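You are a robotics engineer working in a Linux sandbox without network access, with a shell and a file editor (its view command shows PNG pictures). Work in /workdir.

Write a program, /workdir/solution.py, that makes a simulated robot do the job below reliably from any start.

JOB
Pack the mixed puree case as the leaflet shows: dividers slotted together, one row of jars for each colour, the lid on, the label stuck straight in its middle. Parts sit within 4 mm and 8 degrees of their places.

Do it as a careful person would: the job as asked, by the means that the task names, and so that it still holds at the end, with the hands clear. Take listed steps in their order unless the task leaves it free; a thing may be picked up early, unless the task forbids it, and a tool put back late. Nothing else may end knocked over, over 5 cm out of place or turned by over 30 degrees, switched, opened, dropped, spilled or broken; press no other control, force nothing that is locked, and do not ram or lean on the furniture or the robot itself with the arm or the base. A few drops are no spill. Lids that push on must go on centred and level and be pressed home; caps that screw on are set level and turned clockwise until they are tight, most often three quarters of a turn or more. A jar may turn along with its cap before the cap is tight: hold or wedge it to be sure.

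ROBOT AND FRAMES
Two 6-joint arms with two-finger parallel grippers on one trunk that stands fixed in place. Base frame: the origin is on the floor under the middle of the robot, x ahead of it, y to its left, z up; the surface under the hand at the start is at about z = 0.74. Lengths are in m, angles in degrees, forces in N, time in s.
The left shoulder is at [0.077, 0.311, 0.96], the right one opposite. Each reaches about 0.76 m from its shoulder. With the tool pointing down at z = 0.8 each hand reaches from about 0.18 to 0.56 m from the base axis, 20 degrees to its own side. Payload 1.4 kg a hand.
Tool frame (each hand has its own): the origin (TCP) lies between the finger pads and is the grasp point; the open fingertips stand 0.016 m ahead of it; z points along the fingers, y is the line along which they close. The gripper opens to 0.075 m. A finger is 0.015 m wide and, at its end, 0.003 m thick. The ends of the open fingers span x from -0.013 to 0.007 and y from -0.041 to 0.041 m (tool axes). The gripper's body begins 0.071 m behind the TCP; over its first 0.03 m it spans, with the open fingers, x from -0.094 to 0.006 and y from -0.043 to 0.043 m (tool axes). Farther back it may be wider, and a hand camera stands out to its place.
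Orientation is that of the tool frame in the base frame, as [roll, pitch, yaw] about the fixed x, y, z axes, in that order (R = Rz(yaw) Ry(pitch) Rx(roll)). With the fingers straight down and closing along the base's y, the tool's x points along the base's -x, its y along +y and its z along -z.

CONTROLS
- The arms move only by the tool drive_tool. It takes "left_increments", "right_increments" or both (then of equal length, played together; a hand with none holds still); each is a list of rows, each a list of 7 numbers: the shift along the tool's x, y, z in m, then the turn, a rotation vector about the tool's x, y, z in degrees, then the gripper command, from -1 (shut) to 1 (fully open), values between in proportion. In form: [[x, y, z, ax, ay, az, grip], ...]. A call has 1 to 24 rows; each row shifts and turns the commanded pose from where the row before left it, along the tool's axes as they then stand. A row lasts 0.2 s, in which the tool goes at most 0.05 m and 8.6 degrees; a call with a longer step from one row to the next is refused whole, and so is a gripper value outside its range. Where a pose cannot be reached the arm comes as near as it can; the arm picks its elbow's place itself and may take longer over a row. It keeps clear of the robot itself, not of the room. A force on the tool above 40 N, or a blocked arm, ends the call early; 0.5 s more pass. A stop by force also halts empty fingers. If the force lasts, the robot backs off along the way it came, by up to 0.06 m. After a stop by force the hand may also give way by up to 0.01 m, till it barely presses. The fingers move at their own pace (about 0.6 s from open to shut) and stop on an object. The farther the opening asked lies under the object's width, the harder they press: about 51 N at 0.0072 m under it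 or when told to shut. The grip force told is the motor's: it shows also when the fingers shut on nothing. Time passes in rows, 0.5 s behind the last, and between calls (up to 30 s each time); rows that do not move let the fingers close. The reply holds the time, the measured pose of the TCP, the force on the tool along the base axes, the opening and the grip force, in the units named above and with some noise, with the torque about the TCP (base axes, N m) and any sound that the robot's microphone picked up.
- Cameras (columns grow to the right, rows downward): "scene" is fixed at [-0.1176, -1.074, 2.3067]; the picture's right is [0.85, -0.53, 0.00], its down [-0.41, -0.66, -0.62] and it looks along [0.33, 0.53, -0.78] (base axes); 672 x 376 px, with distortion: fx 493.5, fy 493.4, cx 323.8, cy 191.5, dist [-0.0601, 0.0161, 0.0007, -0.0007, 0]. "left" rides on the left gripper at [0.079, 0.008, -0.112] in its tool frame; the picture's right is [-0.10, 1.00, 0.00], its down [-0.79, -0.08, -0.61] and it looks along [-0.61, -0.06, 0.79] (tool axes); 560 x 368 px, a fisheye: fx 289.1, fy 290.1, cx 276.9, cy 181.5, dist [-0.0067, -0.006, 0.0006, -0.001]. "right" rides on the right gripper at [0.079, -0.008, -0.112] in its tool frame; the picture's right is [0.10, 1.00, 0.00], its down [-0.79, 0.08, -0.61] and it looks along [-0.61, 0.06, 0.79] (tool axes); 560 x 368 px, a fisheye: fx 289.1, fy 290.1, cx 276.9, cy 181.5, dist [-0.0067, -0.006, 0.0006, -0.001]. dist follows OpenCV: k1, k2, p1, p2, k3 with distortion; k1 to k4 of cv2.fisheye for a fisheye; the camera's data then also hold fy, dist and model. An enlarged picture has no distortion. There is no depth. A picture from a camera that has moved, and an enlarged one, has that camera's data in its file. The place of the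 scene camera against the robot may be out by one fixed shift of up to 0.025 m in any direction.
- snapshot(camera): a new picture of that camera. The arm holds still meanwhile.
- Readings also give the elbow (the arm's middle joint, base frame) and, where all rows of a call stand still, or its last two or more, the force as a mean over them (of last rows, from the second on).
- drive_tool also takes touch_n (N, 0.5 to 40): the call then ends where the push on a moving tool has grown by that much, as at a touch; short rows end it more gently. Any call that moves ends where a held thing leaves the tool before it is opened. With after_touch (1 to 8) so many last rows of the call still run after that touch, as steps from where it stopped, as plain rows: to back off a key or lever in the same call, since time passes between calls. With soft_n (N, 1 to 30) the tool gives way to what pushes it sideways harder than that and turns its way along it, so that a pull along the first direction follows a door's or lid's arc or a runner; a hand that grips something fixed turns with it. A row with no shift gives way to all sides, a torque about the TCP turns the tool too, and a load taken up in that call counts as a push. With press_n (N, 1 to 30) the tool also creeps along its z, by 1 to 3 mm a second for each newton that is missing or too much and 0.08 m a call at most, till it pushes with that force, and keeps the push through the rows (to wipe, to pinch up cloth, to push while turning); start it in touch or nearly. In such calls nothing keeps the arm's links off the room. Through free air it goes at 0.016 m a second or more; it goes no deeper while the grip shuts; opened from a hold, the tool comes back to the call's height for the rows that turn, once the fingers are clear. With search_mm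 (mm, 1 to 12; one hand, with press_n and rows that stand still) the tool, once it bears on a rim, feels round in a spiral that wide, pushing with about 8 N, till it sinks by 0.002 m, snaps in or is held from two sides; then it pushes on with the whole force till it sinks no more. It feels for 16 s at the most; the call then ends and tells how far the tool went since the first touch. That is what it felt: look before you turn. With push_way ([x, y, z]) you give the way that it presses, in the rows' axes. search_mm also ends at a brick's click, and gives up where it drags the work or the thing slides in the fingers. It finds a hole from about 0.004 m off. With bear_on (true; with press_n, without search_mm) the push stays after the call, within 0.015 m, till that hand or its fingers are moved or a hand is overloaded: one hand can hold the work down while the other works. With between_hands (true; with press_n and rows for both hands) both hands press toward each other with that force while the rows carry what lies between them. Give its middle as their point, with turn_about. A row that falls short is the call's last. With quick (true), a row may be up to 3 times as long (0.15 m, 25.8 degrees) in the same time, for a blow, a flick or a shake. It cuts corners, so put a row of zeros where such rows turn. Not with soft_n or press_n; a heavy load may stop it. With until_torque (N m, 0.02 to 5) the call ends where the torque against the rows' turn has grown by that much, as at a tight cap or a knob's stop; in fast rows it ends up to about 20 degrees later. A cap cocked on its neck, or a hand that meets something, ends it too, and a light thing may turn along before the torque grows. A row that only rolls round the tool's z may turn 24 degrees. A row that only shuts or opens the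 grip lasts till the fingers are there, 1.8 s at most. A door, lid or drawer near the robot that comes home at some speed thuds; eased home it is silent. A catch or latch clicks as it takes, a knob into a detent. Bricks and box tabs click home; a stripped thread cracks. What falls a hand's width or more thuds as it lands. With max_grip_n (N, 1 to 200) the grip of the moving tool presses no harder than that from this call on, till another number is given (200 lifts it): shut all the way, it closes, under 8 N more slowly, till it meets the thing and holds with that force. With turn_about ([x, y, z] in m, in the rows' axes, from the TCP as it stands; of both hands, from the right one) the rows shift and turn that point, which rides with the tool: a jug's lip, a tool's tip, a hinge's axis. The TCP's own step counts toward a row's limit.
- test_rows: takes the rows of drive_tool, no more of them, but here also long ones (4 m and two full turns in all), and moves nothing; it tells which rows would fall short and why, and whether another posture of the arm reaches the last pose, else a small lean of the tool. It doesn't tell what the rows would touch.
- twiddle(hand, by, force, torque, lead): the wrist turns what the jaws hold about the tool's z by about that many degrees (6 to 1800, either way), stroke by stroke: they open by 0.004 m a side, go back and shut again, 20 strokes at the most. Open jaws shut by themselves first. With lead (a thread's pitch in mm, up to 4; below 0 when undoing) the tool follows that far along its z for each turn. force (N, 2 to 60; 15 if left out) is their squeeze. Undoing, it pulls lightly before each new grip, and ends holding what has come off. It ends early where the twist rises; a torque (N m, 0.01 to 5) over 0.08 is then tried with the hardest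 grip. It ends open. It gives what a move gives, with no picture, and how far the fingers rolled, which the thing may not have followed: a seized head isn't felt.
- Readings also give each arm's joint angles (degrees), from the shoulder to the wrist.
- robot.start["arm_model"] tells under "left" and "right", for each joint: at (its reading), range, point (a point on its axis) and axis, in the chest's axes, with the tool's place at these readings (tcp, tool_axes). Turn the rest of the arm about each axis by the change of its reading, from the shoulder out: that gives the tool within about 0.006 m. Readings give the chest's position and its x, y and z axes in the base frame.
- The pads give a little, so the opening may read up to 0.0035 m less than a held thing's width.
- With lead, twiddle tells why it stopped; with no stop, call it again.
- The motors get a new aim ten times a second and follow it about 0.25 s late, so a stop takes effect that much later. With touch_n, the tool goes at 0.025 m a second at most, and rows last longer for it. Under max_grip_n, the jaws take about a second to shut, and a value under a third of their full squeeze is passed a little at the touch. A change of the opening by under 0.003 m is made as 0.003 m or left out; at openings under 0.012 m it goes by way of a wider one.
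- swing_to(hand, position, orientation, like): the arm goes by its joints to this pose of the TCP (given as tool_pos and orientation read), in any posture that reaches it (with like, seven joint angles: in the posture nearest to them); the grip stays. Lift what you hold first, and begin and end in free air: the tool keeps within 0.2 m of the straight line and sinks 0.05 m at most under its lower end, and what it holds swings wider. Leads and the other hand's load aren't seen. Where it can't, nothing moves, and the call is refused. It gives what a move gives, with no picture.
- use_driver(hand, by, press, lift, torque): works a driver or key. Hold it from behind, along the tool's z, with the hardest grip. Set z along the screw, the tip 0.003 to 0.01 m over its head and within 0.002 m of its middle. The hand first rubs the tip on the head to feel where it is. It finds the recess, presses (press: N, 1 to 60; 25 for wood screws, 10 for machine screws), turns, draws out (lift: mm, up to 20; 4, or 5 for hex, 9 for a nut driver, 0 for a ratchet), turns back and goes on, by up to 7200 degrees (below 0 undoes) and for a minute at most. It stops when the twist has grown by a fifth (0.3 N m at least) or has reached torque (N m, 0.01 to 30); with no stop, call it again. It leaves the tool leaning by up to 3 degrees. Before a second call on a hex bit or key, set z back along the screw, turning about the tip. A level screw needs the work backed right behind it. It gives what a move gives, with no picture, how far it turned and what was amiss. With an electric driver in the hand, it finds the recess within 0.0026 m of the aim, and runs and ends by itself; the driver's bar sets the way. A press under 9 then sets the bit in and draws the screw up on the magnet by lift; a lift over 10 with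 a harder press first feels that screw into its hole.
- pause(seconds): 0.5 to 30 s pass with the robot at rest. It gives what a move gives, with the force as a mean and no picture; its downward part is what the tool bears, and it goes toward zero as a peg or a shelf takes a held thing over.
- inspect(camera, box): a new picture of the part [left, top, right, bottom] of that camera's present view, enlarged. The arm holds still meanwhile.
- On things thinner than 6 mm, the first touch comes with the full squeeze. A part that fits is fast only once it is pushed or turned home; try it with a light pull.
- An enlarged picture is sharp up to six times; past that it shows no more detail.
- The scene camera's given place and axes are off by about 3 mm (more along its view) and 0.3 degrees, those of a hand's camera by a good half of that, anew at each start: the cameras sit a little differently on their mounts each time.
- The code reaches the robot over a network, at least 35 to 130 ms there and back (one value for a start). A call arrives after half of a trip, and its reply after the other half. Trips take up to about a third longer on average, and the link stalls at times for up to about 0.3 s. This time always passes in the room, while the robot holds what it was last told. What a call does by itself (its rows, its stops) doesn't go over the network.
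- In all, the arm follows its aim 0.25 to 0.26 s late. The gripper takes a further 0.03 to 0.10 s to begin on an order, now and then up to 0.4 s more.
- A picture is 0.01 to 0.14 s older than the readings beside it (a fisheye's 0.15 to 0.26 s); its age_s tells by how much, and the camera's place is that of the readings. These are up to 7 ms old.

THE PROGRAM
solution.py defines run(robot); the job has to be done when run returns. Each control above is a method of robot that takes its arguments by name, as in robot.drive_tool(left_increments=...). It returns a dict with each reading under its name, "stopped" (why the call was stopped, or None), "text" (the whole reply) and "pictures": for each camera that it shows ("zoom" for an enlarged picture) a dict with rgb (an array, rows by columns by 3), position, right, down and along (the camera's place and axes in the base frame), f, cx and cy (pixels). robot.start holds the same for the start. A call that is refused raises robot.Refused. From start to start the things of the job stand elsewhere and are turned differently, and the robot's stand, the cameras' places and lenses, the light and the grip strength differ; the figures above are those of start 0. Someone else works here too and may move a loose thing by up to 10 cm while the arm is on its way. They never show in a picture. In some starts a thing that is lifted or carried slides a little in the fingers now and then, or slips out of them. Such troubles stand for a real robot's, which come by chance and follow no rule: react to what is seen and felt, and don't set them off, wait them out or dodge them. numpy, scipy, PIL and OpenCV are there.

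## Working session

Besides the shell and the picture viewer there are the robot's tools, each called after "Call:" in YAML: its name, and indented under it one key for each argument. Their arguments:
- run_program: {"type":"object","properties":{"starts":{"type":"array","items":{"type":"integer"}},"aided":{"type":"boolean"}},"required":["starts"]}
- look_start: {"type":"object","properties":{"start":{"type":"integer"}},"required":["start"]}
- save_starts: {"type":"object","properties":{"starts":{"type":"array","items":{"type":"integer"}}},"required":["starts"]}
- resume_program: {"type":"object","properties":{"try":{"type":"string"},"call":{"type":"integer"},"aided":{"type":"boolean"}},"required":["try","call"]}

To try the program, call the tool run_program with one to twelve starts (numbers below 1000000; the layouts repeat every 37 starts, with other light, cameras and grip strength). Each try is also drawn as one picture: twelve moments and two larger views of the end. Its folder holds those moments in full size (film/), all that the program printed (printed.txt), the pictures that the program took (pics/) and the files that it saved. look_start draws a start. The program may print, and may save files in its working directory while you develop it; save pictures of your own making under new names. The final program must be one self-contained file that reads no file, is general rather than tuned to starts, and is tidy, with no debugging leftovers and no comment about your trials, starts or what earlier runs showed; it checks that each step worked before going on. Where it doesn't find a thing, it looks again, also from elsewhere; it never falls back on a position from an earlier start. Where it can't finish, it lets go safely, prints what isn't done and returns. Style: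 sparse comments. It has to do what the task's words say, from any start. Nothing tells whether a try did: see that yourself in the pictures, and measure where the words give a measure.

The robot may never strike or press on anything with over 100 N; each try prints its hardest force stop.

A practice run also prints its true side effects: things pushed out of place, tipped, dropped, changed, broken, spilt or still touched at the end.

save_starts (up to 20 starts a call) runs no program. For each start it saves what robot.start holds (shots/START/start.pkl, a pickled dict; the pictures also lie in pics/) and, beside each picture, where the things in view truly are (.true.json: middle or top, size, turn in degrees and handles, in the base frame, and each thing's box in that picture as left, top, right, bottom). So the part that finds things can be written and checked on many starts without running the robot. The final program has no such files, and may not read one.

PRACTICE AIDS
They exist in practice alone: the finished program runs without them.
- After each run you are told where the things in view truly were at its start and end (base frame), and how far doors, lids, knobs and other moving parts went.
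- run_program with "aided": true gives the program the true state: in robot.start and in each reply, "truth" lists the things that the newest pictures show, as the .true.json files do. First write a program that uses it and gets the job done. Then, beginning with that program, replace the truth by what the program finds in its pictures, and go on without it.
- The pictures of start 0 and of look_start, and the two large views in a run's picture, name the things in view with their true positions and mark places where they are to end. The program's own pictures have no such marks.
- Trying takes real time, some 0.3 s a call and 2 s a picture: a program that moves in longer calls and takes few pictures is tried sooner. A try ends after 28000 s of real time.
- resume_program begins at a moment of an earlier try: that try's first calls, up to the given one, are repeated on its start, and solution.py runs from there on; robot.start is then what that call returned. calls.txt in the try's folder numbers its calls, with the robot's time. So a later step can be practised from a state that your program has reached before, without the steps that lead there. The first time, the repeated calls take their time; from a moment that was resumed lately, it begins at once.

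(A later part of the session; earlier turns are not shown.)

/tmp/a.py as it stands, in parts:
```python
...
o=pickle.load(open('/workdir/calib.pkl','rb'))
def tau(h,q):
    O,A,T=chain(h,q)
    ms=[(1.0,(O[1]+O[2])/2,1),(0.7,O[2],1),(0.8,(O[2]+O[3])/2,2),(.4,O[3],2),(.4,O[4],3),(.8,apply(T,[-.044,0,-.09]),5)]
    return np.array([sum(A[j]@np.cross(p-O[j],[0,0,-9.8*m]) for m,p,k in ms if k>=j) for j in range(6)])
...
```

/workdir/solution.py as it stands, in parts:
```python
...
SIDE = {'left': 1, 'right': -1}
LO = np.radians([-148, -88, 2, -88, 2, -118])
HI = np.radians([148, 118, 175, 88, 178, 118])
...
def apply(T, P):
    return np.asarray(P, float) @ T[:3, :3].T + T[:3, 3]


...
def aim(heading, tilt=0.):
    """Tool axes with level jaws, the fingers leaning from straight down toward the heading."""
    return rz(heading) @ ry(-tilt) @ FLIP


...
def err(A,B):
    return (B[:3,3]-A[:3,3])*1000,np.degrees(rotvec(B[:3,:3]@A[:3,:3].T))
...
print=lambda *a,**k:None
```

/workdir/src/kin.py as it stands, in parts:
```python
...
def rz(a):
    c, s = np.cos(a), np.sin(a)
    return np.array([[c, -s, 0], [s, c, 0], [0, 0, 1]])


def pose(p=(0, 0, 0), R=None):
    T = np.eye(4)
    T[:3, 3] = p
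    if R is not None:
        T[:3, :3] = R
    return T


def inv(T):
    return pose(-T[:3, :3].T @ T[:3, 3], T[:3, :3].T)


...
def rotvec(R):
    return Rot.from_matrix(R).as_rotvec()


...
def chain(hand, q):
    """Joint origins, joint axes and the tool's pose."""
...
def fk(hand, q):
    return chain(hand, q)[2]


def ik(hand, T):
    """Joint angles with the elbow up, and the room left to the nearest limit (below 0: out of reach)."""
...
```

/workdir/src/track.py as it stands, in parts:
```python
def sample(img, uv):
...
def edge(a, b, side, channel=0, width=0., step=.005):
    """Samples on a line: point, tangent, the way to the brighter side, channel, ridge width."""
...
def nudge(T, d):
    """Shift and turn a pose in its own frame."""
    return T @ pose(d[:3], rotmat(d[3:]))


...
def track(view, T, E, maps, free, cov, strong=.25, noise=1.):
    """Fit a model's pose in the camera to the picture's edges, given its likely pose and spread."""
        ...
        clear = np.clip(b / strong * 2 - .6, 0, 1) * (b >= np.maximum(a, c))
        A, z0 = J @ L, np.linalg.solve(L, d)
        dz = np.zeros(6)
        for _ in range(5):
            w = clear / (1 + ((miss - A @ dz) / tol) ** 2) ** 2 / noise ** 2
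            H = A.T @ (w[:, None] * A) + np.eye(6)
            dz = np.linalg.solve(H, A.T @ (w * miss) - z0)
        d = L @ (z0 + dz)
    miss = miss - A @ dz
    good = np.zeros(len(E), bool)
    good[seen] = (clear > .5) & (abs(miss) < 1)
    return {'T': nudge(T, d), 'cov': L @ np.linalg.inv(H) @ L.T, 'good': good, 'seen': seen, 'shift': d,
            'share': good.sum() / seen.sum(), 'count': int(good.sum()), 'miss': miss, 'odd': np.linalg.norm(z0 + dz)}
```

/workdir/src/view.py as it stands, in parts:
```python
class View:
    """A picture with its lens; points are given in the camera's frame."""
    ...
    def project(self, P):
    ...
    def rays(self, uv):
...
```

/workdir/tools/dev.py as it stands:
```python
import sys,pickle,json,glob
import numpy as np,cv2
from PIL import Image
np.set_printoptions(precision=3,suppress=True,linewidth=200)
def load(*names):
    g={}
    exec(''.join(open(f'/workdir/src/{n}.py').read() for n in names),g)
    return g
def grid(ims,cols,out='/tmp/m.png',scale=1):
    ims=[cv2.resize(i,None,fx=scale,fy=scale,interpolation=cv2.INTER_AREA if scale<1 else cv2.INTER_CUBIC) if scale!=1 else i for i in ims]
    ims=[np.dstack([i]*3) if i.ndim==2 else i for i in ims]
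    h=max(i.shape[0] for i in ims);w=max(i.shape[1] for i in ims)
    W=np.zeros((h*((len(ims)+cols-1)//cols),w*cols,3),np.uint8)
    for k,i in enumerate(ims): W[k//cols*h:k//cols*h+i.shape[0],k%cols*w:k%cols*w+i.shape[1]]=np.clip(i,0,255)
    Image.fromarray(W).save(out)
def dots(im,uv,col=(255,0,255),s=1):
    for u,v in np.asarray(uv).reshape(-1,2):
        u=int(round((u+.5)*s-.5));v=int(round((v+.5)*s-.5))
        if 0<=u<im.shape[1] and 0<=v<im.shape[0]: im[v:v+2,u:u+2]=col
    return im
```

```bash
cd /workdir
cat > /tmp/b.py <<'E'
exec(open('/tmp/a.py').read().split('for s in o:')[0])
for s in (0,9,14):
  for name in ['mv','lag','both']:
    R=[r for r in o[s] if r[0]=='right']
    B=pose([.06,-.3,.96])
    def res(x,raw=False):
        out=[];W=pose([x[24],x[25],0])@pose([.45,-.06,0],rz(x[26]))@pose([-.45,.06,0])@nudge(B,x[27:33])@inv(B)
        b=abs(x[12:18]);p=np.zeros(6)
        for h,q,qc,mv,qt,Tt,Tr,cov in R:
            p=np.clip(p-mv,-b,b)
            if not mv.any(): p=-b*np.sign(qc-q)
            T=W@nudge(fk(h,q+x[:6]+(name!='lag')*p+(name!='mv')*x[33:39]*(qc-q)+x[18:24]*tau(h,q)),x[6:12])
            out.append(np.r_[(T-Tt)[:3,3]*1e3,np.degrees(rotvec(T[:3,:3]@Tt[:3,:3].T))])
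        out=np.array(out)
        return out if raw else np.r_[(out/[.4,.4,.4,.1,.1,.1]).ravel(),x[:6]/.03,x[6:9]/.01,x[9:12]/.06,x[12:18]/.01,x[18:24]/.03,x[24:26]/.0005,x[26]/.006,x[27:30]/.02,x[30:33]/.03,x[33:39]]
    x0=np.zeros(39);x0[12:18]=.001
    r=least_squares(res,x0,loss='cauchy');x=r.x
    print(s,name,np.median(abs(res(x,True)),0)*1.48,round(r.cost,1),np.degrees(abs(x[12:18])),x[33:39])
# stiffness from printed logs
import re
rows=[]
for run in ['004_start18','005_start7']:
    log=[l for l in pickle.load(open(f'/workdir/runs/{run}/log.pkl','rb')) if l[0]=='go']
    F=[eval(re.search(r'(\[[^\[\]]*,[^\[\]]*\])',l).group(1)) for l in open(f'/workdir/runs/{run}/printed.txt') if l.startswith('go')]
    for l,f in zip(log,F):
        h=l[1];q=ik(h,l[3])[0];lag=ik(h,l[2])[0]-q;O,A,T=chain(h,q)
        J=np.r_[np.cross(A,T[:3,3]-O).T,A.T]
        rows.append((np.linalg.inv(J.T)[:3]*lag,f))
A=np.concatenate([r[0] for r in rows]);b=np.concatenate([r[1] for r in rows])
k=np.linalg.lstsq(A,b,rcond=None)[0];print(k,np.std(A@k-b),np.std(b))
ims=[]
for s in range(20):
    d=pickle.load(open(f'/workdir/shots/{s}/start.pkl','rb'))
    ims.append([d['pictures'][h]['rgb'] for h in ('left','right')])
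ims=np.array(ims).astype(float);ims/=np.median(ims,axis=(2,3,4),keepdims=True)
grid([np.median(ims[:,0],0)*150,np.median(ims[:,1],0)*150],2,scale=1.4)
E
python3 /tmp/b.py
```

```text
0 mv [0.21 0.22 0.24 0.06 0.05 0.05] 27.1 [0.15 0.07 0.05 0.04 0.06 0.09] [0. 0. 0. 0. 0. 0.]
0 lag [0.22 0.47 0.23 0.06 0.04 0.08] 33.7 [0. 0. 0. 0. 0. 0.] [-0.4  -0.05 -0.03 -0.05 -0.09 -0.12]
0 both [0.2  0.18 0.3  0.06 0.04 0.04] 25.1 [0.14 0.08 0.03 0.03 0.02 0.  ] [-0.06  0.02 -0.02 -0.02 -0.06 -0.11]
9 mv [0.34 0.45 0.24 0.12 0.06 0.06] 73.7 [0.16 0.1  0.   0.   0.08 0.08] [0. 0. 0. 0. 0. 0.]
9 lag [0.48 0.48 0.22 0.17 0.07 0.1 ] 75.9 [0. 0. 0. 0. 0. 0.] [-0.62 -0.07  0.02  0.05 -0.14 -0.11]
9 both [0.32 0.49 0.19 0.12 0.05 0.06] 70.3 [0.15 0.04 0.01 0.05 0.03 0.04] [-0.15 -0.05  0.    0.07 -0.15 -0.1 ]
14 mv [0.3  0.46 0.3  0.08 0.09 0.11] 83.3 [0.14 0.07 0.05 0.07 0.07 0.09] [0. 0. 0. 0. 0. 0.]
14 lag [0.42 0.68 0.23 0.12 0.11 0.09] 86.9 [0. 0. 0. 0. 0. 0.] [-0.4  -0.07 -0.06 -0.05 -0.1  -0.11]
14 both [0.39 0.3  0.17 0.12 0.06 0.08] 78.9 [0.12 0.03 0.07 0.04 0.   0.07] [-0.11 -0.07 -0.03 -0.04 -0.17 -0.05]
[-28.9  -29.1   -7.68   0.04   2.11  -8.22] 1.3008366078148348 2.5009280877385573
```

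View /tmp/m.png

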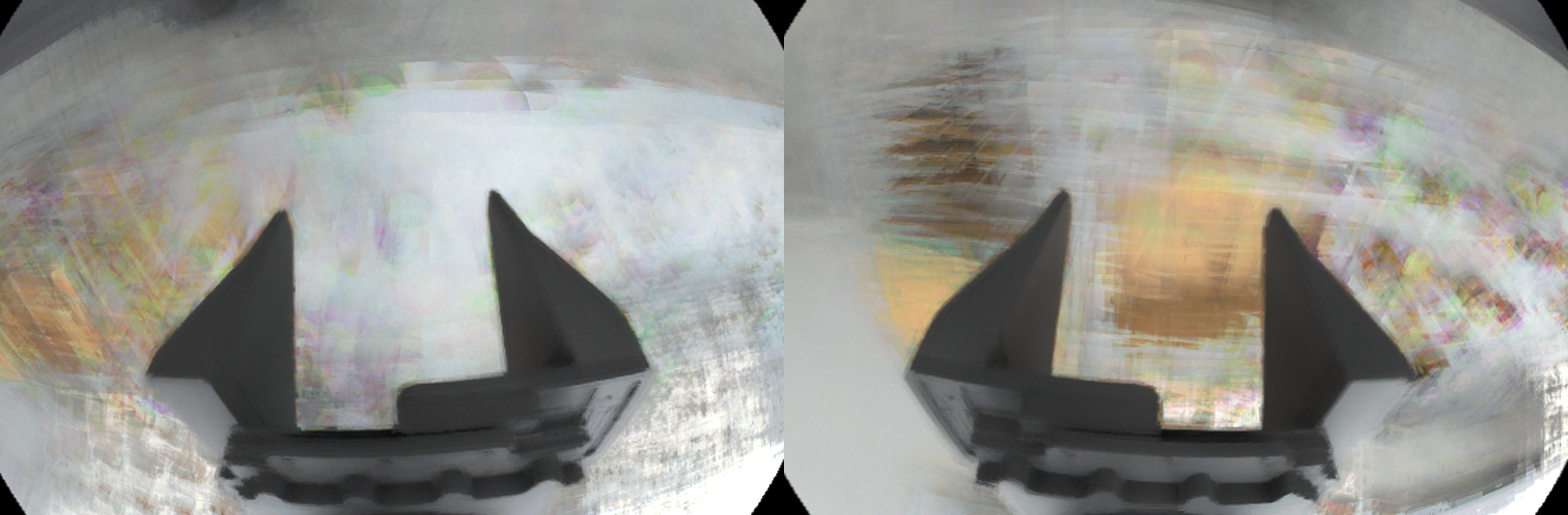

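```bash
cd /workdir; cat > /tmp/b.py <<'E'
import sys;sys.path.insert(0,'/workdir/tools')
from dev import *
globals().update(load('kin','view','track'))
np.set_printoptions(precision=1)
from scipy import ndimage as ni
def getv(s,h):
    d=pickle.load(open(f'/workdir/shots/{s}/start.pkl','rb'));v=View(d['pictures'][h])
    return v,inv(pose(d[h+'_tool_pos'],Rot.from_euler('xyz',d[h+'_orientation'],degrees=True).as_matrix()))@v.told
Xs={h:[getv(s,h)[1] for s in range(20)] for h in ('left','right')}
np.set_printoptions(precision=5)
for h in Xs: print(h,np.mean([x[:3,3] for x in Xs[h]],0),np.std([x[:3,3] for x in Xs[h]],0),rotvec(np.mean([x[:3,:3] for x in Xs[h]],0)),np.degrees(np.std([rotvec(x[:3,:3]) for x in Xs[h]],0)))
np.set_printoptions(precision=1)
v,_=getv(0,'right');X=np.mean(Xs['right'],0)
ims=np.array([getv(s,'right')[0].raw.mean(2) for s in range(20)]);ims/=np.median(ims,axis=(1,2),keepdims=True)
M=np.median(ims,0)
from PIL import Image
def hit(uv,ax,val):
    d=X[:3,:3]@v.rays(np.array(uv,float));return (X[:3,3]+d*(val-X[ax,3])/d[ax])*1e3
for row in [136,138,140,143,146,150,153,156,160,166,172,180,190,200,215,230,245,260]:
    out=[]
    for x0,x1,sg in ((70,230,-1),(320,470,1)):
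        m=M[row,x0:x1]<.58;lab,n=ni.label(m)
        if not n: continue
        c=(200 if sg<0 else 352)-x0+ (0 if row<170 else -sg*0)
        cand=[np.nonzero(lab==k+1)[0] for k in range(n)];idx=min(cand,key=lambda i:abs(i-c).min())
        a,b=idx[0]+x0-.5,idx[-1]+x0+.5
        inner,outer=(b,a) if sg<0 else (a,b)
        out+=[hit((inner,row),1,sg*.0375),hit((outer,row),0,.006)]
    print(row,*out)
E
python3 /tmp/b.py
```

```text
left [ 0.07887  0.00777 -0.11176] [0.00025 0.00026 0.00022] [-0.49617 -0.54754  1.60171] [0.06221 0.06626 0.06619]
right [ 0.07913 -0.00774 -0.11237] [0.00034 0.00022 0.00028] [-0.53305 -0.48393  1.41556] [0.06089 0.08203 0.07631]
136
138 [  9.8 -37.5   7.1] [  6.  -41.7  13.5]
140 [  7.7 -37.5   9. ] [  6.  -42.8  11.3]
143 [  6.1 -37.5   8.7] [  6.  -43.1   8.3]
146 [  3.3 -37.5  10.5] [  6.  -43.4   5.3]
150 [  2.5 -37.5   8. ] [  6.  -44.4   1.5] [ 5.1 37.5 15.7] [ 6.  39.9 14.7]
153 [  1.  -37.5   7.6] [  6.  -45.1  -1.2] [ 1.  37.5 19.2] [ 6.  40.3 11.8]
156 [ -0.6 -37.5   7.3] [  6.  -45.4  -3.9] [ 0.9 37.5 16.3] [ 6.  40.8  9. ]
160 [ -2.7 -37.5   6.8] [  6.  -45.9  -7.2] [-1.6 37.5 16.2] [ 6.  41.5  5.5]
166 [ -4.4 -37.5   3.9] [  6.  -47.8 -12.2] [-7.1 37.5 18.4] [ 6.  43.5  0.5]
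172 [ -7.5 -37.5   3.1] [  6.  -49.1 -16.9] [-8.1 37.5 14.1] [ 6.  44.3 -4.4]
180 [-10.1 -37.5  -0.1] [  6.  -51.3 -22.8] [-10.9  37.5  10.5] [  6.   46.2 -10.4]
190 [-13.6 -37.5  -3.7] [  6.  -54.3 -29.7] [-15.5  37.5   7.5] [  6.   48.2 -17.4]
200 [-17.  -37.5  -7.4] [  6.  -56.3 -36.1] [-20.1  37.5   4.5] [  6.   51.1 -24. ]
215 [-21.  -37.5 -14. ] [  6.  -59.7 -45. ] [-23.5  37.5  -3.8] [  6.   54.3 -33.1]
230 [-23.  -37.5 -22.2] [  6.  -61.4 -52.9] [-28.   37.5 -10.5] [  6.   57.5 -41.7]
245 [-28.1 -37.5 -27.3] [  6.  -61.5 -60. ] [-32.2  37.5 -17.4] [  6.   61.1 -49.7]
260 [-31.1 -37.5 -34. ] [  6.  -61.4 -66.6] [-36.2  37.5 -24.2] [  6.   63.7 -57.3]
```

```bash
cd /workdir
cat > /tmp/b.py <<'E'
import sys;sys.path.insert(0,'/workdir/tools')
from dev import *
globals().update(load('kin','view','track'))
np.set_printoptions(precision=5)
Xs={'left':[],'right':[]}
for s in (0,9,14):
    for l in pickle.load(open(f'/workdir/runs/006_start{s}/log.pkl','rb')):
        if l[0]=='pic': Xs[l[1]].append(inv(l[3])@View(l[2]).told)
for h in Xs: print(h,np.mean([x[:3,3] for x in Xs[h]],0),np.std([x[:3,3] for x in Xs[h]],0),rotvec(np.mean([x[:3,:3] for x in Xs[h]],0)),np.degrees(np.std([rotvec(x[:3,:3]) for x in Xs[h]],0)))
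ims=[];np.set_printoptions(precision=2)
for s in range(20):
    d=pickle.load(open(f'/workdir/shots/{s}/start.pkl','rb'))
    o=[]
    for h in('left','right'):
        im=d['pictures'][h]['rgb'].astype(np.float32)
        top=im[10:140,60:500].reshape(-1,3);g=np.median(top,0)
        n=im-cv2.GaussianBlur(im,(0,0),1.5)
        o.append((g.astype(int),round(float(np.median(abs(n[10:140,60:500,1]))*1.5),1)))
    print(s,o)
    ims.append(d['pictures']['right']['rgb'][:270,40:520])
grid(ims,5,scale=.7)
E
python3 /tmp/b.py
```

```text
left [ 0.07939  0.00781 -0.1118 ] [0.00027 0.00028 0.0003 ] [-0.49628 -0.54794  1.60152] [0.08956 0.05559 0.05226]
right [ 0.079   -0.00783 -0.11244] [0.00024 0.00022 0.00017] [-0.53295 -0.48394  1.41573] [0.05454 0.06265 0.05448]
0 [(array([108, 107, 107]), 1.6), (array([94, 96, 98]), 2.8)]
1 [(array([121, 123, 126]), 0.9), (array([104, 106, 105]), 1.2)]
2 [(array([107, 103,  98]), 1.1), (array([112, 112, 107]), 1.3)]
3 [(array([110, 111, 110]), 0.9), (array([108, 104, 101]), 1.3)]
4 [(array([116, 110, 106]), 2.5), (array([124, 121, 113]), 1.5)]
5 [(array([97, 99, 96]), 1.7), (array([99, 96, 88]), 1.9)]
6 [(array([109, 114, 118]), 2.5), (array([109, 113, 114]), 1.5)]
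7 [(array([117, 111, 101]), 1.0), (array([121, 119,  94]), 1.3)]
8 [(array([110, 110, 103]), 1.7), (array([124, 124, 107]), 2.9)]
9 [(array([110, 115, 121]), 1.7), (array([113, 112, 109]), 2.3)]
10 [(array([116, 123, 130]), 1.1), (array([100, 104, 103]), 1.9)]
11 [(array([122, 129, 133]), 1.0), (array([135, 140, 140]), 2.9)]
12 [(array([119, 127, 121]), 2.2), (array([93, 98, 95]), 2.4)]
13 [(array([92, 94, 92]), 1.9), (array([99, 98, 94]), 1.4)]
14 [(array([112, 113, 108]), 1.9), (array([136, 137, 128]), 3.3)]
15 [(array([104, 104, 101]), 2.4), (array([103, 102,  98]), 0.9)]
16 [(array([109, 109, 110]), 2.5), (array([91, 92, 91]), 1.9)]
17 [(array([97, 95, 90]), 1.9), (array([109, 115, 112]), 2.3)]
18 [(array([110, 107, 103]), 2.1), (array([99, 97, 88]), 1.5)]
19 [(array([105, 107, 106]), 2.0), (array([107, 106,  99]), 1.8)]
```

View /tmp/m.png

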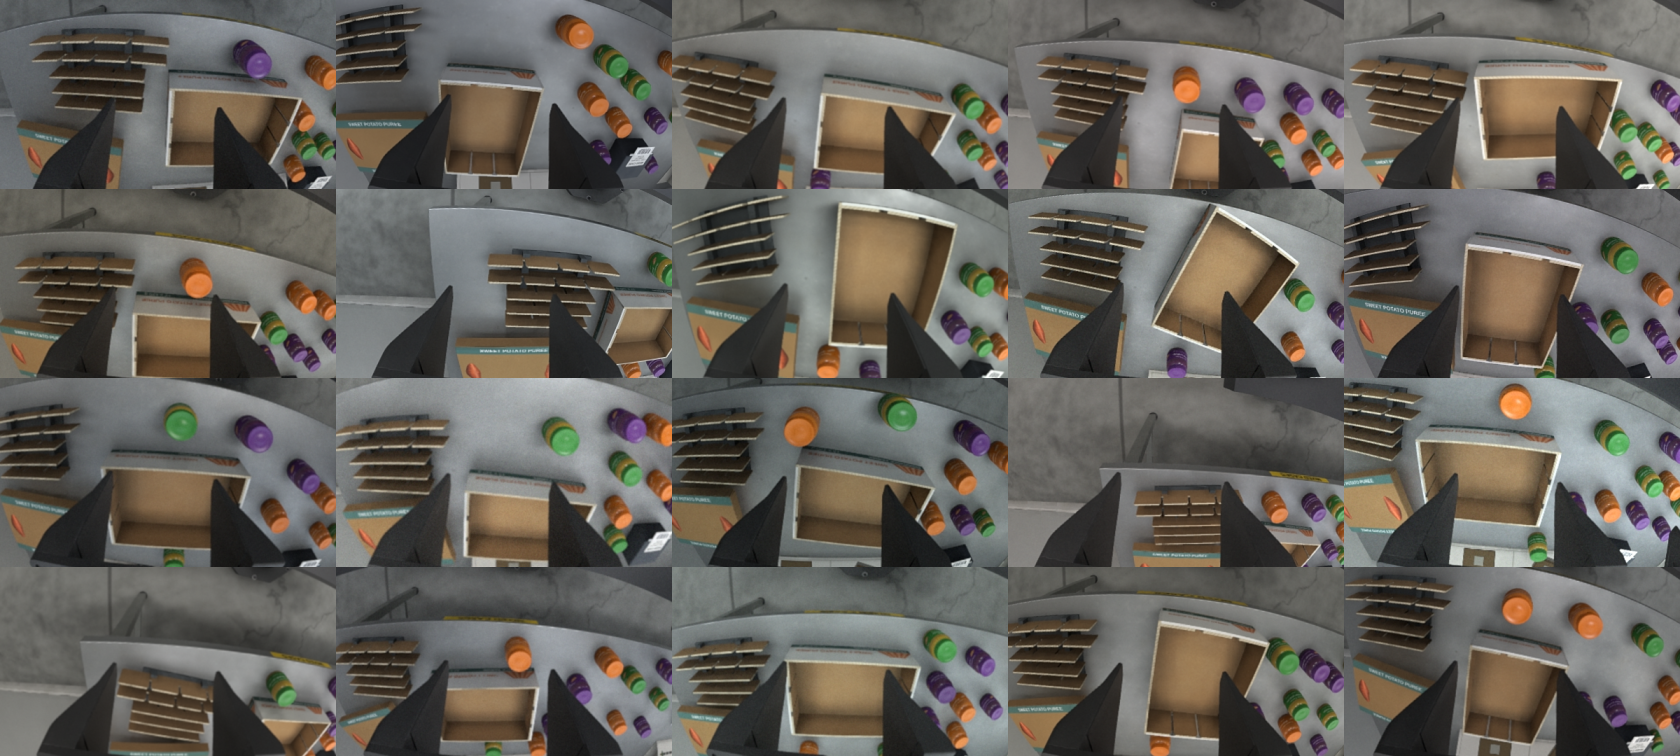

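```bash
cd /workdir
cat > src/arm.py <<'E'


class Trouble(Exception):
    pass


class Slipped(Trouble):
    pass


def reading(reply, hand):
    return pose(reply[hand + '_tool_pos'], Rot.from_euler('xyz', reply[hand + '_orientation'], degrees=True).as_matrix())


def difference(A, B):
    """The nudge that takes pose A to pose B."""
    M = inv(A) @ B
    return np.r_[M[:3, 3], rotvec(M[:3, :3])]


def between(A, B, s):
    return nudge(A, s * difference(A, B))


def shifted(T, d):
    return pose(T[:3, 3] + d, T[:3, :3])


def true_tool(hand, q, err):
    """The tool's pose with the errors of stand, joints and hand mount."""
    base = pose([.06, .3 * SIDE[hand], .96])
    q = q + err[6:12] + err[18:24] * (q - [0, .4, 1.4, 1., 1.57, 0])
    return nudge(nudge(base, err[:6]) @ inv(base) @ fk(hand, q), err[12:18])


class Arm:
    PLAY = np.radians([.15, .07, .05, .05, .07, .09])
    DEAD = np.radians([.03, .05, .05, .08, .08, .15])
    STIFF = np.array([80., 80, 80, 35, 35, 35])

    def __init__(self, robot, hand):
        self.robot, self.hand = robot, hand
        self.friction = np.radians([[.3, 1.1, .7, .65, .65, .7], [.3, 1.1, 1.1, .55, .65, .65]])
        self.err = np.zeros(24)
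        self.cmd = reading(robot.start, hand)
        self.mount = inv(self.cmd) @ View(robot.start['pictures'][hand]).told
        self.q = ik(hand, self.cmd)[0]
        self.play = np.zeros(6)
        self.way = np.zeros(6)
        self.opening = robot.start[hand + '_opening']
        self.grip, self.load, self.holding, self.synced = 1., 0., False, False

    def moved_to(self, q):
        self.play = np.clip(self.play - (q - self.q), -self.PLAY, self.PLAY)
        self.q = q

    def tool(self):
        return true_tool(self.hand, self.q + self.play, self.err)

    def solve(self, T):
        """Link angles that truly put the tool at T, and the room left to the limits."""
        guess = T
        for _ in range(4):
            q, room = ik(self.hand, guess)
            guess = guess @ inv(true_tool(self.hand, q, self.err)) @ T
        return q, room

    def sag(self, q):
        origins, axes, T = chain(self.hand, q)
        return np.cross(axes, T[:3, 3] - origins)[:, 2] * 9.81 * self.load / self.STIFF

    def take(self, reply):
        self.moved_to(ik(self.hand, reading(reply, self.hand))[0])
        self.opening = reply[self.hand + '_opening']

    def send(self, poses, still=1, **options):
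        rows, at = [], self.cmd
        for T in poses:
            d = difference(at, T)
            n = int(max(np.linalg.norm(d[:3]) / .049, np.linalg.norm(d[3:]) / .148)) + 1
            for k in range(n):
                step = difference(between(at, T, k / n), between(at, T, (k + 1) / n))
                rows.append([*map(float, step[:3]), *map(float, np.degrees(step[3:])), self.grip])
            at = T
        rows += [[0.] * 6 + [self.grip]] * still
        for k in range(0, len(rows), 24):
            reply = self.robot.drive_tool(**{self.hand + '_increments': rows[k:k + 24]}, **options)
            if reply['stopped']:
                self.take(reply)
                self.cmd, self.synced = reading(reply, self.hand), False
                self.way[:] = 0
                print(f'{self.hand} hand stopped: {reply["stopped"]}')
                raise (Slipped if self.holding and 'left' in reply['stopped'] else Trouble)(reply['stopped'])
        self.cmd = at
        return reply

    def sync(self):
        """Make the commanded pose known again; needs free air."""
        T = fk(self.hand, self.q)
        angles = Rot.from_matrix(T[:3, :3]).as_euler('xyz', degrees=True)
        try:
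            reply = self.robot.swing_to(hand=self.hand, position=T[:3, 3].tolist(), orientation=angles.tolist())
        except self.robot.Refused:
            return
        self.take(reply)
        self.cmd, self.synced = T, True
        self.way[:] = 0

    def follow(self, path, still=1, care=.9):
        """Run through link angles, leading each joint by its friction and play."""
        q, play, way = self.q.copy(), self.play.copy(), self.way.copy()
        lead = ik(self.hand, self.cmd)[0] - q - self.sag(q)
        poses = []
        for link in path:
            e = link - q - play
            go = abs(e) > self.DEAD
            sign = np.sign(e)
            friction = np.where(sign > 0, *self.friction)
            fresh = go & (sign != way)
            lead = np.where(fresh, sign * friction * care, lead)
            if not poses and len(path) > 1 and fresh.any():
                poses.append(fk(self.hand, q + lead + self.sag(q)))
            play = np.where(go, -sign * self.PLAY, play)
            q = np.where(go, link - play, q)
            way = np.where(go, sign, way)
            poses.append(fk(self.hand, np.clip(q + lead + self.sag(q), LO + .005, HI - .005)))
        before = self.q
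        reply = self.send(poses, still)
        if len(path) > 1:
            self.q, self.play = q, play
        self.take(reply)
        self.way = way
        lag = (ik(self.hand, self.cmd)[0] - self.q - self.sag(self.q)) * way
        slid = (self.q - before) * way > .02
        if len(path) > 1 and slid.any():
            steady = slid & (lag > 0) & (lag < .03)
            self.friction += .15 * (lag - self.friction) * steady * np.array([way > 0, way < 0])
        if abs(lag).max() > .12:
            self.synced = False

    def miss(self, T, point=(0, 0, 0)):
        """How far a point of the tool is from where pose T has it, and the turn between them."""
        now = self.tool()
        return apply(T, point) - apply(now, point), np.linalg.norm(difference(now, T)[3:])

    def settle(self, T, tol=.0005, point=(0, 0, 0), tries=7):
        link = self.solve(T)[0]
        for _ in range(tries):
            d, turn = self.miss(T, point)
            if np.linalg.norm(d * [1, 1, .5]) < tol and turn < 12 * tol:
                return True
            e = link - self.q - self.play
            stuck = (np.sign(e) == self.way) & (abs(e) > self.DEAD) & (self.play * self.way > -.5 * self.PLAY)
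            self.follow([link + stuck * self.way * .001], care=.75)
        return False

    def line(self, T, pace=.02, still=1):
        A = self.tool()
        d = difference(A, T)
        n = int(max(np.linalg.norm(d[:3]) / pace, np.linalg.norm(d[3:]) / .1)) + 1
        steps = np.arange(1, n + 1) / n
        self.follow(self.links([between(A, T, s) for s in steps]), still)

    def links(self, poses):
        solved = [self.solve(T) for T in poses]
        if min(room for _, room in solved) < -.1:
            raise Trouble('a pose is out of reach')
        return [q for q, _ in solved]

    def fingers(self, width, force=None, rows=2):
        self.grip = float(np.clip(2 * width / .075 - 1, -1, 1))
        self.take(self.send([], rows, **({'max_grip_n': force} if force else {})))
        return self.opening
E
cat > src/world.py <<'E'


class Calibration:
    """One filter over both arms' hidden errors and the places of the things they look at."""
    JITTER = np.diag([.0004] * 3 + [.0012] * 3) ** 2

    def __init__(self, arms):
        self.arms = arms
        self.slots = {'left': 0, 'right': 24}
        spread = [.01] * 3 + [.012, .025, .008] + [.008, .015, .015, .03, .025, .01] + \
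            [.003] * 3 + [.005, .005, .04] + [.007] * 6
        self.x = np.zeros(48)
        self.P = np.diag(spread * 2) ** 2
        for hand in arms:
            for p in ([.35, .1, .85], [.35, .5, .85], [.5, .3, .85]):
                q = ik(hand, pose(np.multiply(p, [1, SIDE[hand], 1]), aim(0, .2)))[0]
                H = self.slopes(lambda x: true_tool(hand, q, self.errors(hand, x)), self.own(hand))[:3]
                self.P -= self.P @ H.T @ np.linalg.solve(H @ self.P @ H.T + np.eye(3) * .012 ** 2, H @ self.P)

    def own(self, hand):
        return list(range(self.slots[hand], self.slots[hand] + 24))

    def errors(self, hand, x):
        return x[self.slots[hand]:self.slots[hand] + 24]

    def slopes(self, f, which, x=None):
        x = self.x if x is None else x
        T, H = f(x), np.zeros((6, len(x)))
        for i in which:
            y = x.copy()
            y[i] += 1e-5
            M = inv(T) @ f(y)
            H[:, i] = np.r_[M[:3, 3], M[2, 1], M[0, 2], M[1, 0]] / 1e-5
        return H

    def put(self, name, T, spread=.02, turn=.1, height=0.):
        """Start anew on where a thing stands."""
        if name not in self.slots:
            self.slots[name] = len(self.x)
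            self.x = np.r_[self.x, np.zeros(4)]
            self.P = np.pad(self.P, (0, 4))
        i = self.slots[name]
        self.x[i:i + 4] = *T[:3, 3], np.arctan2(T[1, 0], T[0, 0])
        self.P[i:i + 4] = self.P[:, i:i + 4] = 0
        self.P[i:i + 4, i:i + 4] = np.diag([spread, spread, height + 1e-5, turn]) ** 2

    def loosen(self, name, spread=.002, turn=.015):
        i = self.slots[name]
        self.P[i:i + 4, i:i + 4] += np.diag([spread, spread, 0, turn]) ** 2

    def place(self, name, x=None):
        x = self.x if x is None else x
        i = self.slots[name]
        return pose(x[i:i + 3], rz(x[i + 3]))

    def relative(self, shot, name):
        def f(x):
            return inv(true_tool(shot.hand, shot.link, self.errors(shot.hand, x)) @ shot.mount) @ self.place(name, x)
        return f, self.own(shot.hand) + list(range(self.slots[name], self.slots[name] + 4))

    def jitter(self, T):
        """The camera's own unsteadiness as a spread of the seen thing's pose."""
        R, p = T[:3, :3].T, T[:3, 3]
        A = np.block([[R, -R @ np.cross(np.eye(3), p)], [np.zeros((3, 3)), R]])
        return A @ self.JITTER @ A.T

    def expect(self, shot, name):
        f, which = self.relative(shot, name)
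        H, T = self.slopes(f, which), f(self.x)
        return T, H @ self.P @ H.T + self.jitter(T)

    def learn(self, shot, name, fit):
        f, which = self.relative(shot, name)
        seen = fit['free']
        noise = np.linalg.inv(fit['info'] + 1e-3 * np.eye(6)) + self.jitter(seen)
        x = self.x.copy()
        for _ in range(3):
            H = self.slopes(f, which, x)
            gain = self.P @ H.T @ np.linalg.inv(H @ self.P @ H.T + noise)
            x = self.x + gain @ (difference(f(x), seen) + fit['pull'] + H @ (x - self.x))
        self.x = x
        self.P = self.P - gain @ H @ self.P
        self.P = (self.P + self.P.T) / 2
        own = self.own(shot.hand)[:18]
        self.P[own, own] += np.array([5e-5] * 3 + [1.5e-4] * 9 + [5e-5] * 3 + [1.5e-4] * 3) ** 2
        for hand, arm in self.arms.items():
            arm.err = self.errors(hand, x)
E
python3 - <<'E'
import re
s=open('/workdir/src/track.py').read()
a=s.index("    miss = miss - A @ dz\n")
s=s[:a]+'''    miss = miss - A @ dz
    good = np.zeros(len(E), bool)
    good[seen] = (clear > .5) & (abs(miss) < 1)
    info = J.T @ (w[:, None] * J)
    return {'T': nudge(T, d), 'info': info, 'pull': np.linalg.solve(info + 1e-3 * np.eye(6), J.T @ (w * miss)),
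            'cov': L @ np.linalg.inv(H) @ L.T, 'good': good, 'seen': seen, 'shift': d, 'miss': miss,
            'share': good.sum() / seen.sum(), 'count': int(good.sum()), 'odd': np.linalg.norm(z0 + dz)}
'''
open('/workdir/src/track.py','w').write(s)
s=open('/workdir/src/world.py').read().replace("fit['free']","fit['T']")
open('/workdir/src/world.py','w').write(s)
E
cat > src/shot.py <<'E'


def finger_outline(half):
    """Corners of one finger (tool axes) at half an opening."""
    return np.array([[x, half + y, z] for z, back, thick in FINGER for x, y in ((.006, 0), (.006, thick), (back, 0), (back, thick * .6))])


FINGER = [(.016, -.008, .003), (.005, -.016, .005), (-.005, -.022, .0075), (-.015, -.028, .0105),
          (-.03, -.037, .0165), (-.045, -.055, .022), (-.062, -.09, .025)]


class Shot(View):
    """A hand camera's picture with colour maps, and the part of it that the hand leaves free."""

    def __init__(self, pic, arm):
        super().__init__(pic)
        self.hand, self.mount, self.arm = arm.hand, arm.mount, arm
        arm.moved_to(ik(arm.hand, self.told @ inv(arm.mount))[0])
        self.link = arm.q + arm.play
        self.free = np.ones((self.h, self.w), np.float32)
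        for side in (1, -1):
            self.hide(apply(inv(self.mount), finger_outline(arm.opening / 2) * [1, side, 1]), 5)
        self.hide(apply(inv(self.mount), [[x, y, z] for x in (-.094, .006) for y in np.linspace(-.05, .05, 7)
                                          for z in (-.064, -.11)]), 5)
        if self.model == 'fisheye':
            u, v = np.meshgrid(np.arange(self.w) - self.c[0], np.arange(self.h) - self.c[1])
            self.free[np.hypot(u, v) > 1.02 * self.f[0]] = 0
        rgb = cv2.GaussianBlur(self.raw.astype(np.float32), (0, 0), .6)
        px = rgb[::3, ::3][self.free[::3, ::3] > 0]
        grey = np.full(3, 110, np.float32)
        for limit in (.3, .15):
            n = px / grey
            plain = (np.ptp(n, axis=1) < limit * n.max(1)) & (px.mean(1) > 45) & (px.max(1) < 235)
            if plain.sum() > 50:
                tint = np.median(px[plain] / px[plain].mean(1, keepdims=True), axis=0)
                grey = 110 * tint
        self.rgb = rgb / grey
        log = np.log(self.rgb + .08)
        self.rg, self.gb = log[..., 0] - log[..., 1], log[..., 1] - log[..., 2]
        self.blue = np.ascontiguousarray(self.rgb[..., 2])

    def hide(self, P, margin):
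        hull = cv2.convexHull(np.clip(self.project(P), -2000, 2000).astype(np.int32))
        cv2.fillPoly(self.free, [hull], 0)
        cv2.polylines(self.free, [hull], True, 0, 2 * margin)

    def camera(self):
        return true_tool(self.hand, self.link, self.arm.err) @ self.mount

    def pixels(self, P):
        return self.project(apply(inv(self.camera()), P))

    def at(self, img, P):
        """A map's values at points in the room, and whether each is in sight."""
        Q = apply(inv(self.camera()), P)
        uv = self.project(Q)
        seen = (Q[..., 2] > .01) & (uv > 0).all(-1) & (uv < [self.w - 1, self.h - 1]).all(-1)
        return sample(img, uv), seen & (sample(self.free, uv) > .99)

    def colour(self, name):
        """How much each pixel has a named colour, from 0 to 1."""
        rg, gb = self.rg, self.gb
        margin = {'purple': np.minimum(-gb - .2, rg - .08),
                  'green': np.minimum(gb - .22, -rg - .2),
                  'orange': np.minimum(rg - .42, gb - .4),
                  'yellow': np.minimum(gb - .65, .42 - rg),
                  'brown': np.minimum(np.minimum(rg - .1, .48 - rg), gb - .2),
                  'teal': np.minimum(-rg - .13, .2 - abs(gb)),
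                  'tinted': np.hypot(rg, gb) - .27}[name]
        return np.clip(.5 + margin / .12, 0, 1)
E
cat > src/xs.py <<'E'
import pickle
np.set_printoptions(precision=2,suppress=True,linewidth=160)
D=np.radians
def rim(a=.1125,b=.084,h=.075):
    E=[edge([-a+.004,s*b,h],[a-.004,s*b,h],[0,s,0]) for s in (1,-1)]
    for s in (1,-1):
        for y0,y1 in [(-b+.003,-.035),(-.021,.021),(.035,b-.003)]: E.append(edge([s*a,y0,h],[s*a,y1,h],[s,0,0]))
    return np.concatenate(E)
def look_pose(arm,P,dist,heading,lean):
    R=aim(heading,lean-D(19));ray=np.array([np.sin(lean)*np.cos(heading),np.sin(lean)*np.sin(heading),-np.cos(lean)])
    return pose(P-dist*ray-R@arm.mount[:3,3],R)
def joint_move(arm,T):
    a=arm.q+arm.play;b=arm.solve(T)[0];n=int(abs(b-a).max()/.1+np.linalg.norm(T[:3,3]-arm.tool()[:3,3])/.05)+2
    s=np.arange(1,n+1)/n;s=.5*s+.5*(3*s*s-2*s**3)
    arm.follow([a+(b-a)*k for k in s],still=2)
def run(robot):
    arms={h:Arm(robot,h) for h in SIDE};cal=Calibration(arms);log=[]
    t=[x for x in robot.start['truth'] if x['name']=='puree case'][0]
    Tc=pose(t['centre'][:2]+[.74],rz(D(t['yaw'])));cal.put('case',Tc)
    for h,a in arms.items():
        q=a.q.copy();a.sync();print('sync',np.degrees(a.q-q))
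    joint_move(arms['left'],pose([0.28,0.42,0.98],aim(0)))
    a=arms['right'];C=apply(Tc,[0,0,.075]);base=np.arctan2(C[1]+.3,C[0]-.06)
    def see():
        p=robot.snapshot(camera=a.hand)['pictures'][a.hand];s=Shot(p,a)
        T,cov=cal.expect(s,'case');f=track(s,T,rim(),[s.blue],s.free,cov*2)
        print('  see',f['count'],round(f['share'],2),'shift',f['shift'][:3]*1e3,np.degrees(f['shift'][3:]),round(f['odd'],1))
        cal.learn(s,'case',f);log.append((p,a.opening,s.free));return s,f
    for hd,lean,dist in [(0,28,.3),(55,28,.24),(-50,28,.24),(0,50,.24),(0,22,.18),(80,20,.2),(30,40,.18)]:
        T=look_pose(a,C,dist,base+D(hd),D(lean))
        if a.solve(T)[1]<.05: print('skip');continue
        joint_move(a,T);print('arrive',a.miss(T)[0]*1e3,np.degrees(a.miss(T)[1]).round(2));see()
    print(cal.place('case')[:3,3]*1e3,t['centre'],np.degrees(a.friction))
    rng=np.random.default_rng(0)
    T0=look_pose(a,C,.2,base,D(38));a.fingers(0)
    for k in range(10):
        T=shifted(T0,rng.normal(size=3)*(.002 if k%2 else .01))
        c=robot.pause(seconds=.5)['clock']
        a.line(T);m=a.miss(T)[0]*1e3;ok=a.settle(T)
        print('line',m,'settle',ok,a.miss(T)[0]*1e3,round(robot.pause(seconds=.5)['clock']-c,1));see()
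    for k in range(4):
        T=shifted(T,[0,0,-.012]);a.line(T,pace=.006);print('down',a.miss(T)[0]*1e3)
    see()
    pickle.dump(log,open('log.pkl','wb'))
E
cat > tools/build.sh <<'E'
#!/bin/bash
cd /workdir/src; cat $(for n in "$@"; do echo $n.py; done) > ../solution.py
E
chmod +x tools/build.sh; tools/build.sh kin view track shot arm world xs
```

```text
(no output)
```

Call:
run_program:
  starts: [14]
  aided: true

```text
start 14: the program ran to its end; ended at 132 s after 116 calls; force stops 0; side effects: none; picture: runs/007_start14/film.png
truly, at the start (base frame, m): puree case middle [0.401, -0.051, 0.777], turned -88.0 degrees; long divider strip middle [0.24, -0.299, 0.772], turned -100.0 degrees; long divider strip middle [0.269, -0.304, 0.772], turned -100.0 degrees; short divider strip middle [0.299, -0.309, 0.773], turned -100.0 degrees; short divider strip middle [0.328, -0.315, 0.773], turned -100.0 degrees; short divider strip middle [0.358, -0.32, 0.773], turned -100.0 degrees; puree jar middle [0.432, 0.235, 0.774], turned -135.0 degrees; puree jar middle [0.337, 0.394, 0.774], turned -156.0 degrees; puree jar middle [0.287, 0.53, 0.774], turned -69.0 degrees; puree jar middle [0.248, -0.021, 0.774], turned 36.0 degrees; puree jar middle [0.393, 0.506, 0.774], turned 81.0 degrees; puree jar middle [0.605, 0.104, 0.774], turned -173.0 degrees; puree jar middle [0.342, 0.314, 0.774], turned 10.0 degrees; puree jar middle [0.272, 0.166, 0.774], turned -146.0 degrees; puree jar middle [0.447, 0.347, 0.774], turned 121.0 degrees; puree jar middle [0.487, 0.491, 0.774], turned 0.0 degrees
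truly, at the end (base frame, m): puree case middle [0.401, -0.051, 0.777], turned -88.0 degrees; long divider strip middle [0.24, -0.299, 0.772], turned -100.0 degrees; long divider strip middle [0.269, -0.304, 0.772], turned -100.0 degrees; short divider strip middle [0.299, -0.309, 0.773], turned -100.0 degrees; short divider strip middle [0.328, -0.315, 0.773], turned -100.0 degrees; short divider strip middle [0.358, -0.32, 0.773], turned -100.0 degrees; puree jar middle [0.432, 0.235, 0.774], turned -135.0 degrees; puree jar middle [0.337, 0.394, 0.774], turned -156.0 degrees; puree jar middle [0.287, 0.53, 0.774], turned -69.0 degrees; puree jar middle [0.248, -0.021, 0.774], turned 36.0 degrees; puree jar middle [0.393, 0.506, 0.774], turned 81.0 degrees; puree jar middle [0.605, 0.104, 0.774], turned -173.0 degrees; puree jar middle [0.342, 0.314, 0.774], turned 10.0 degrees; puree jar middle [0.272, 0.166, 0.774], turned -146.0 degrees; puree jar middle [0.447, 0.347, 0.774], turned 121.0 degrees; puree jar middle [0.487, 0.491, 0.774], turned 0.0 degrees
sync [ 0.03  0.01 -0.01  0.   -0.   -0.03]
sync [ 0.04  0.   -0.    0.   -0.   -0.04]
arrive [-1.54  0.47 -0.86] 0.27
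  see 110 1.0 shift [  7.48 -11.2   -4.59] [-3.14  0.39 -2.28] 1.3
arrive [-0.38 -0.49 -0.34] 0.17
  see 77 1.0 shift [0.54 0.08 0.29] [-0.07 -0.01 -0.19] 0.4
arrive [-0.72  0.75 -0.43] 0.17
  see 90 1.0 shift [ 0.85 -0.21  1.14] [-0.11 -0.17 -0.14] 1.3
arrive [ 2.6  -0.19 -0.33] 0.45
  see 115 1.0 shift [-4.02  0.43 -0.89] [-0.56  0.88  0.46] 2.4
arrive [-0.76  1.   -1.68] 0.54
  see 86 1.0 shift [ 0.1  -0.66  0.49] [-0.    0.12  0.04] 0.8
arrive [0.   0.34 2.1 ] 0.35
  see 84 1.0 shift [-2.29 -0.5   1.09] [0.08 0.28 0.29] 2.1
arrive [0.05 0.06 0.01] 0.22
  see 82 1.0 shift [-0.65 -0.07  0.08] [ 0.04  0.16 -0.12] 1.2
[405.53 -55.47 740.  ] [0.401, -0.051, 0.777] [[0.31 1.14 0.69 0.67 0.64 0.63]
 [0.29 1.16 1.03 0.7  0.65 0.55]]
line [-0.77 -0.26 -0.15] settle False [-0.73 -0.73 -1.51] 10.5
  see 87 1.0 shift [-0.1   0.3   0.57] [0.08 0.01 0.04] 0.9
line [-0.32  1.3  -0.81] settle True [-0.07 -0.05  0.62] 3.4
  see 88 1.0 shift [-0.12 -0.58 -0.12] [-0.04 -0.01  0.06] 0.8
line [-0.51 -0.22 -1.16] settle True [-0.07  0.28  0.73] 5.1
  see 82 1.0 shift [-0.13  0.04  0.07] [ 0.01 -0.    0.03] 0.3
line [1.29 0.56 0.35] settle False [-1.29  0.07  0.58] 9.5
  see 88 1.0 shift [ 0.3   0.22 -0.23] [ 0.01 -0.04 -0.02] 0.6
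line [1.52 0.07 0.2 ] settle False [ 0.24 -0.45 -0.02] 9.8
  see 93 1.0 shift [-0.16 -0.72 -0.24] [-0.09  0.04  0.03] 1.0
line [-0.67  0.2   0.57] settle True [-0.08  0.06  0.46] 5.7
  see 87 1.0 shift [-0.11  0.17  0.15] [ 0.02  0.01 -0.  ] 0.3
line [0.66 0.42 0.94] settle False [-0.51 -0.26 -0.33] 9.4
  see 85 1.0 shift [0.19 0.43 0.04] [ 0.03 -0.03 -0.  ] 0.6
line [2.01 0.67 3.32] settle False [ 0.09 -1.54 -1.17] 9.3
  see 87 1.0 shift [-0.13  0.17 -0.08] [-0.01  0.01 -0.01] 0.4
line [ 0.47 -0.07  2.24] settle True [ 0.44 -0.06  0.22] 6.3
  see 86 1.0 shift [-0.29 -0.23 -0.19] [-0.04  0.04 -0.01] 0.6
line [ 0.14 -1.77  0.94] settle False [-0.45 -1.    0.08] 9.3
  see 88 1.0 shift [ 0.3  -0.04  0.12] [-0.   -0.02 -0.02] 0.4
down [-0.38  0.44 -0.49]
down [ 0.74  0.06 -0.2 ]
down [-0.52 -0.37  0.34]
down [ 0.22 -0.27  0.2 ]
  see 88 1.0 shift [-0.2   0.71  0.21] [ 0.07 -0.01  0.02] 1.0
```

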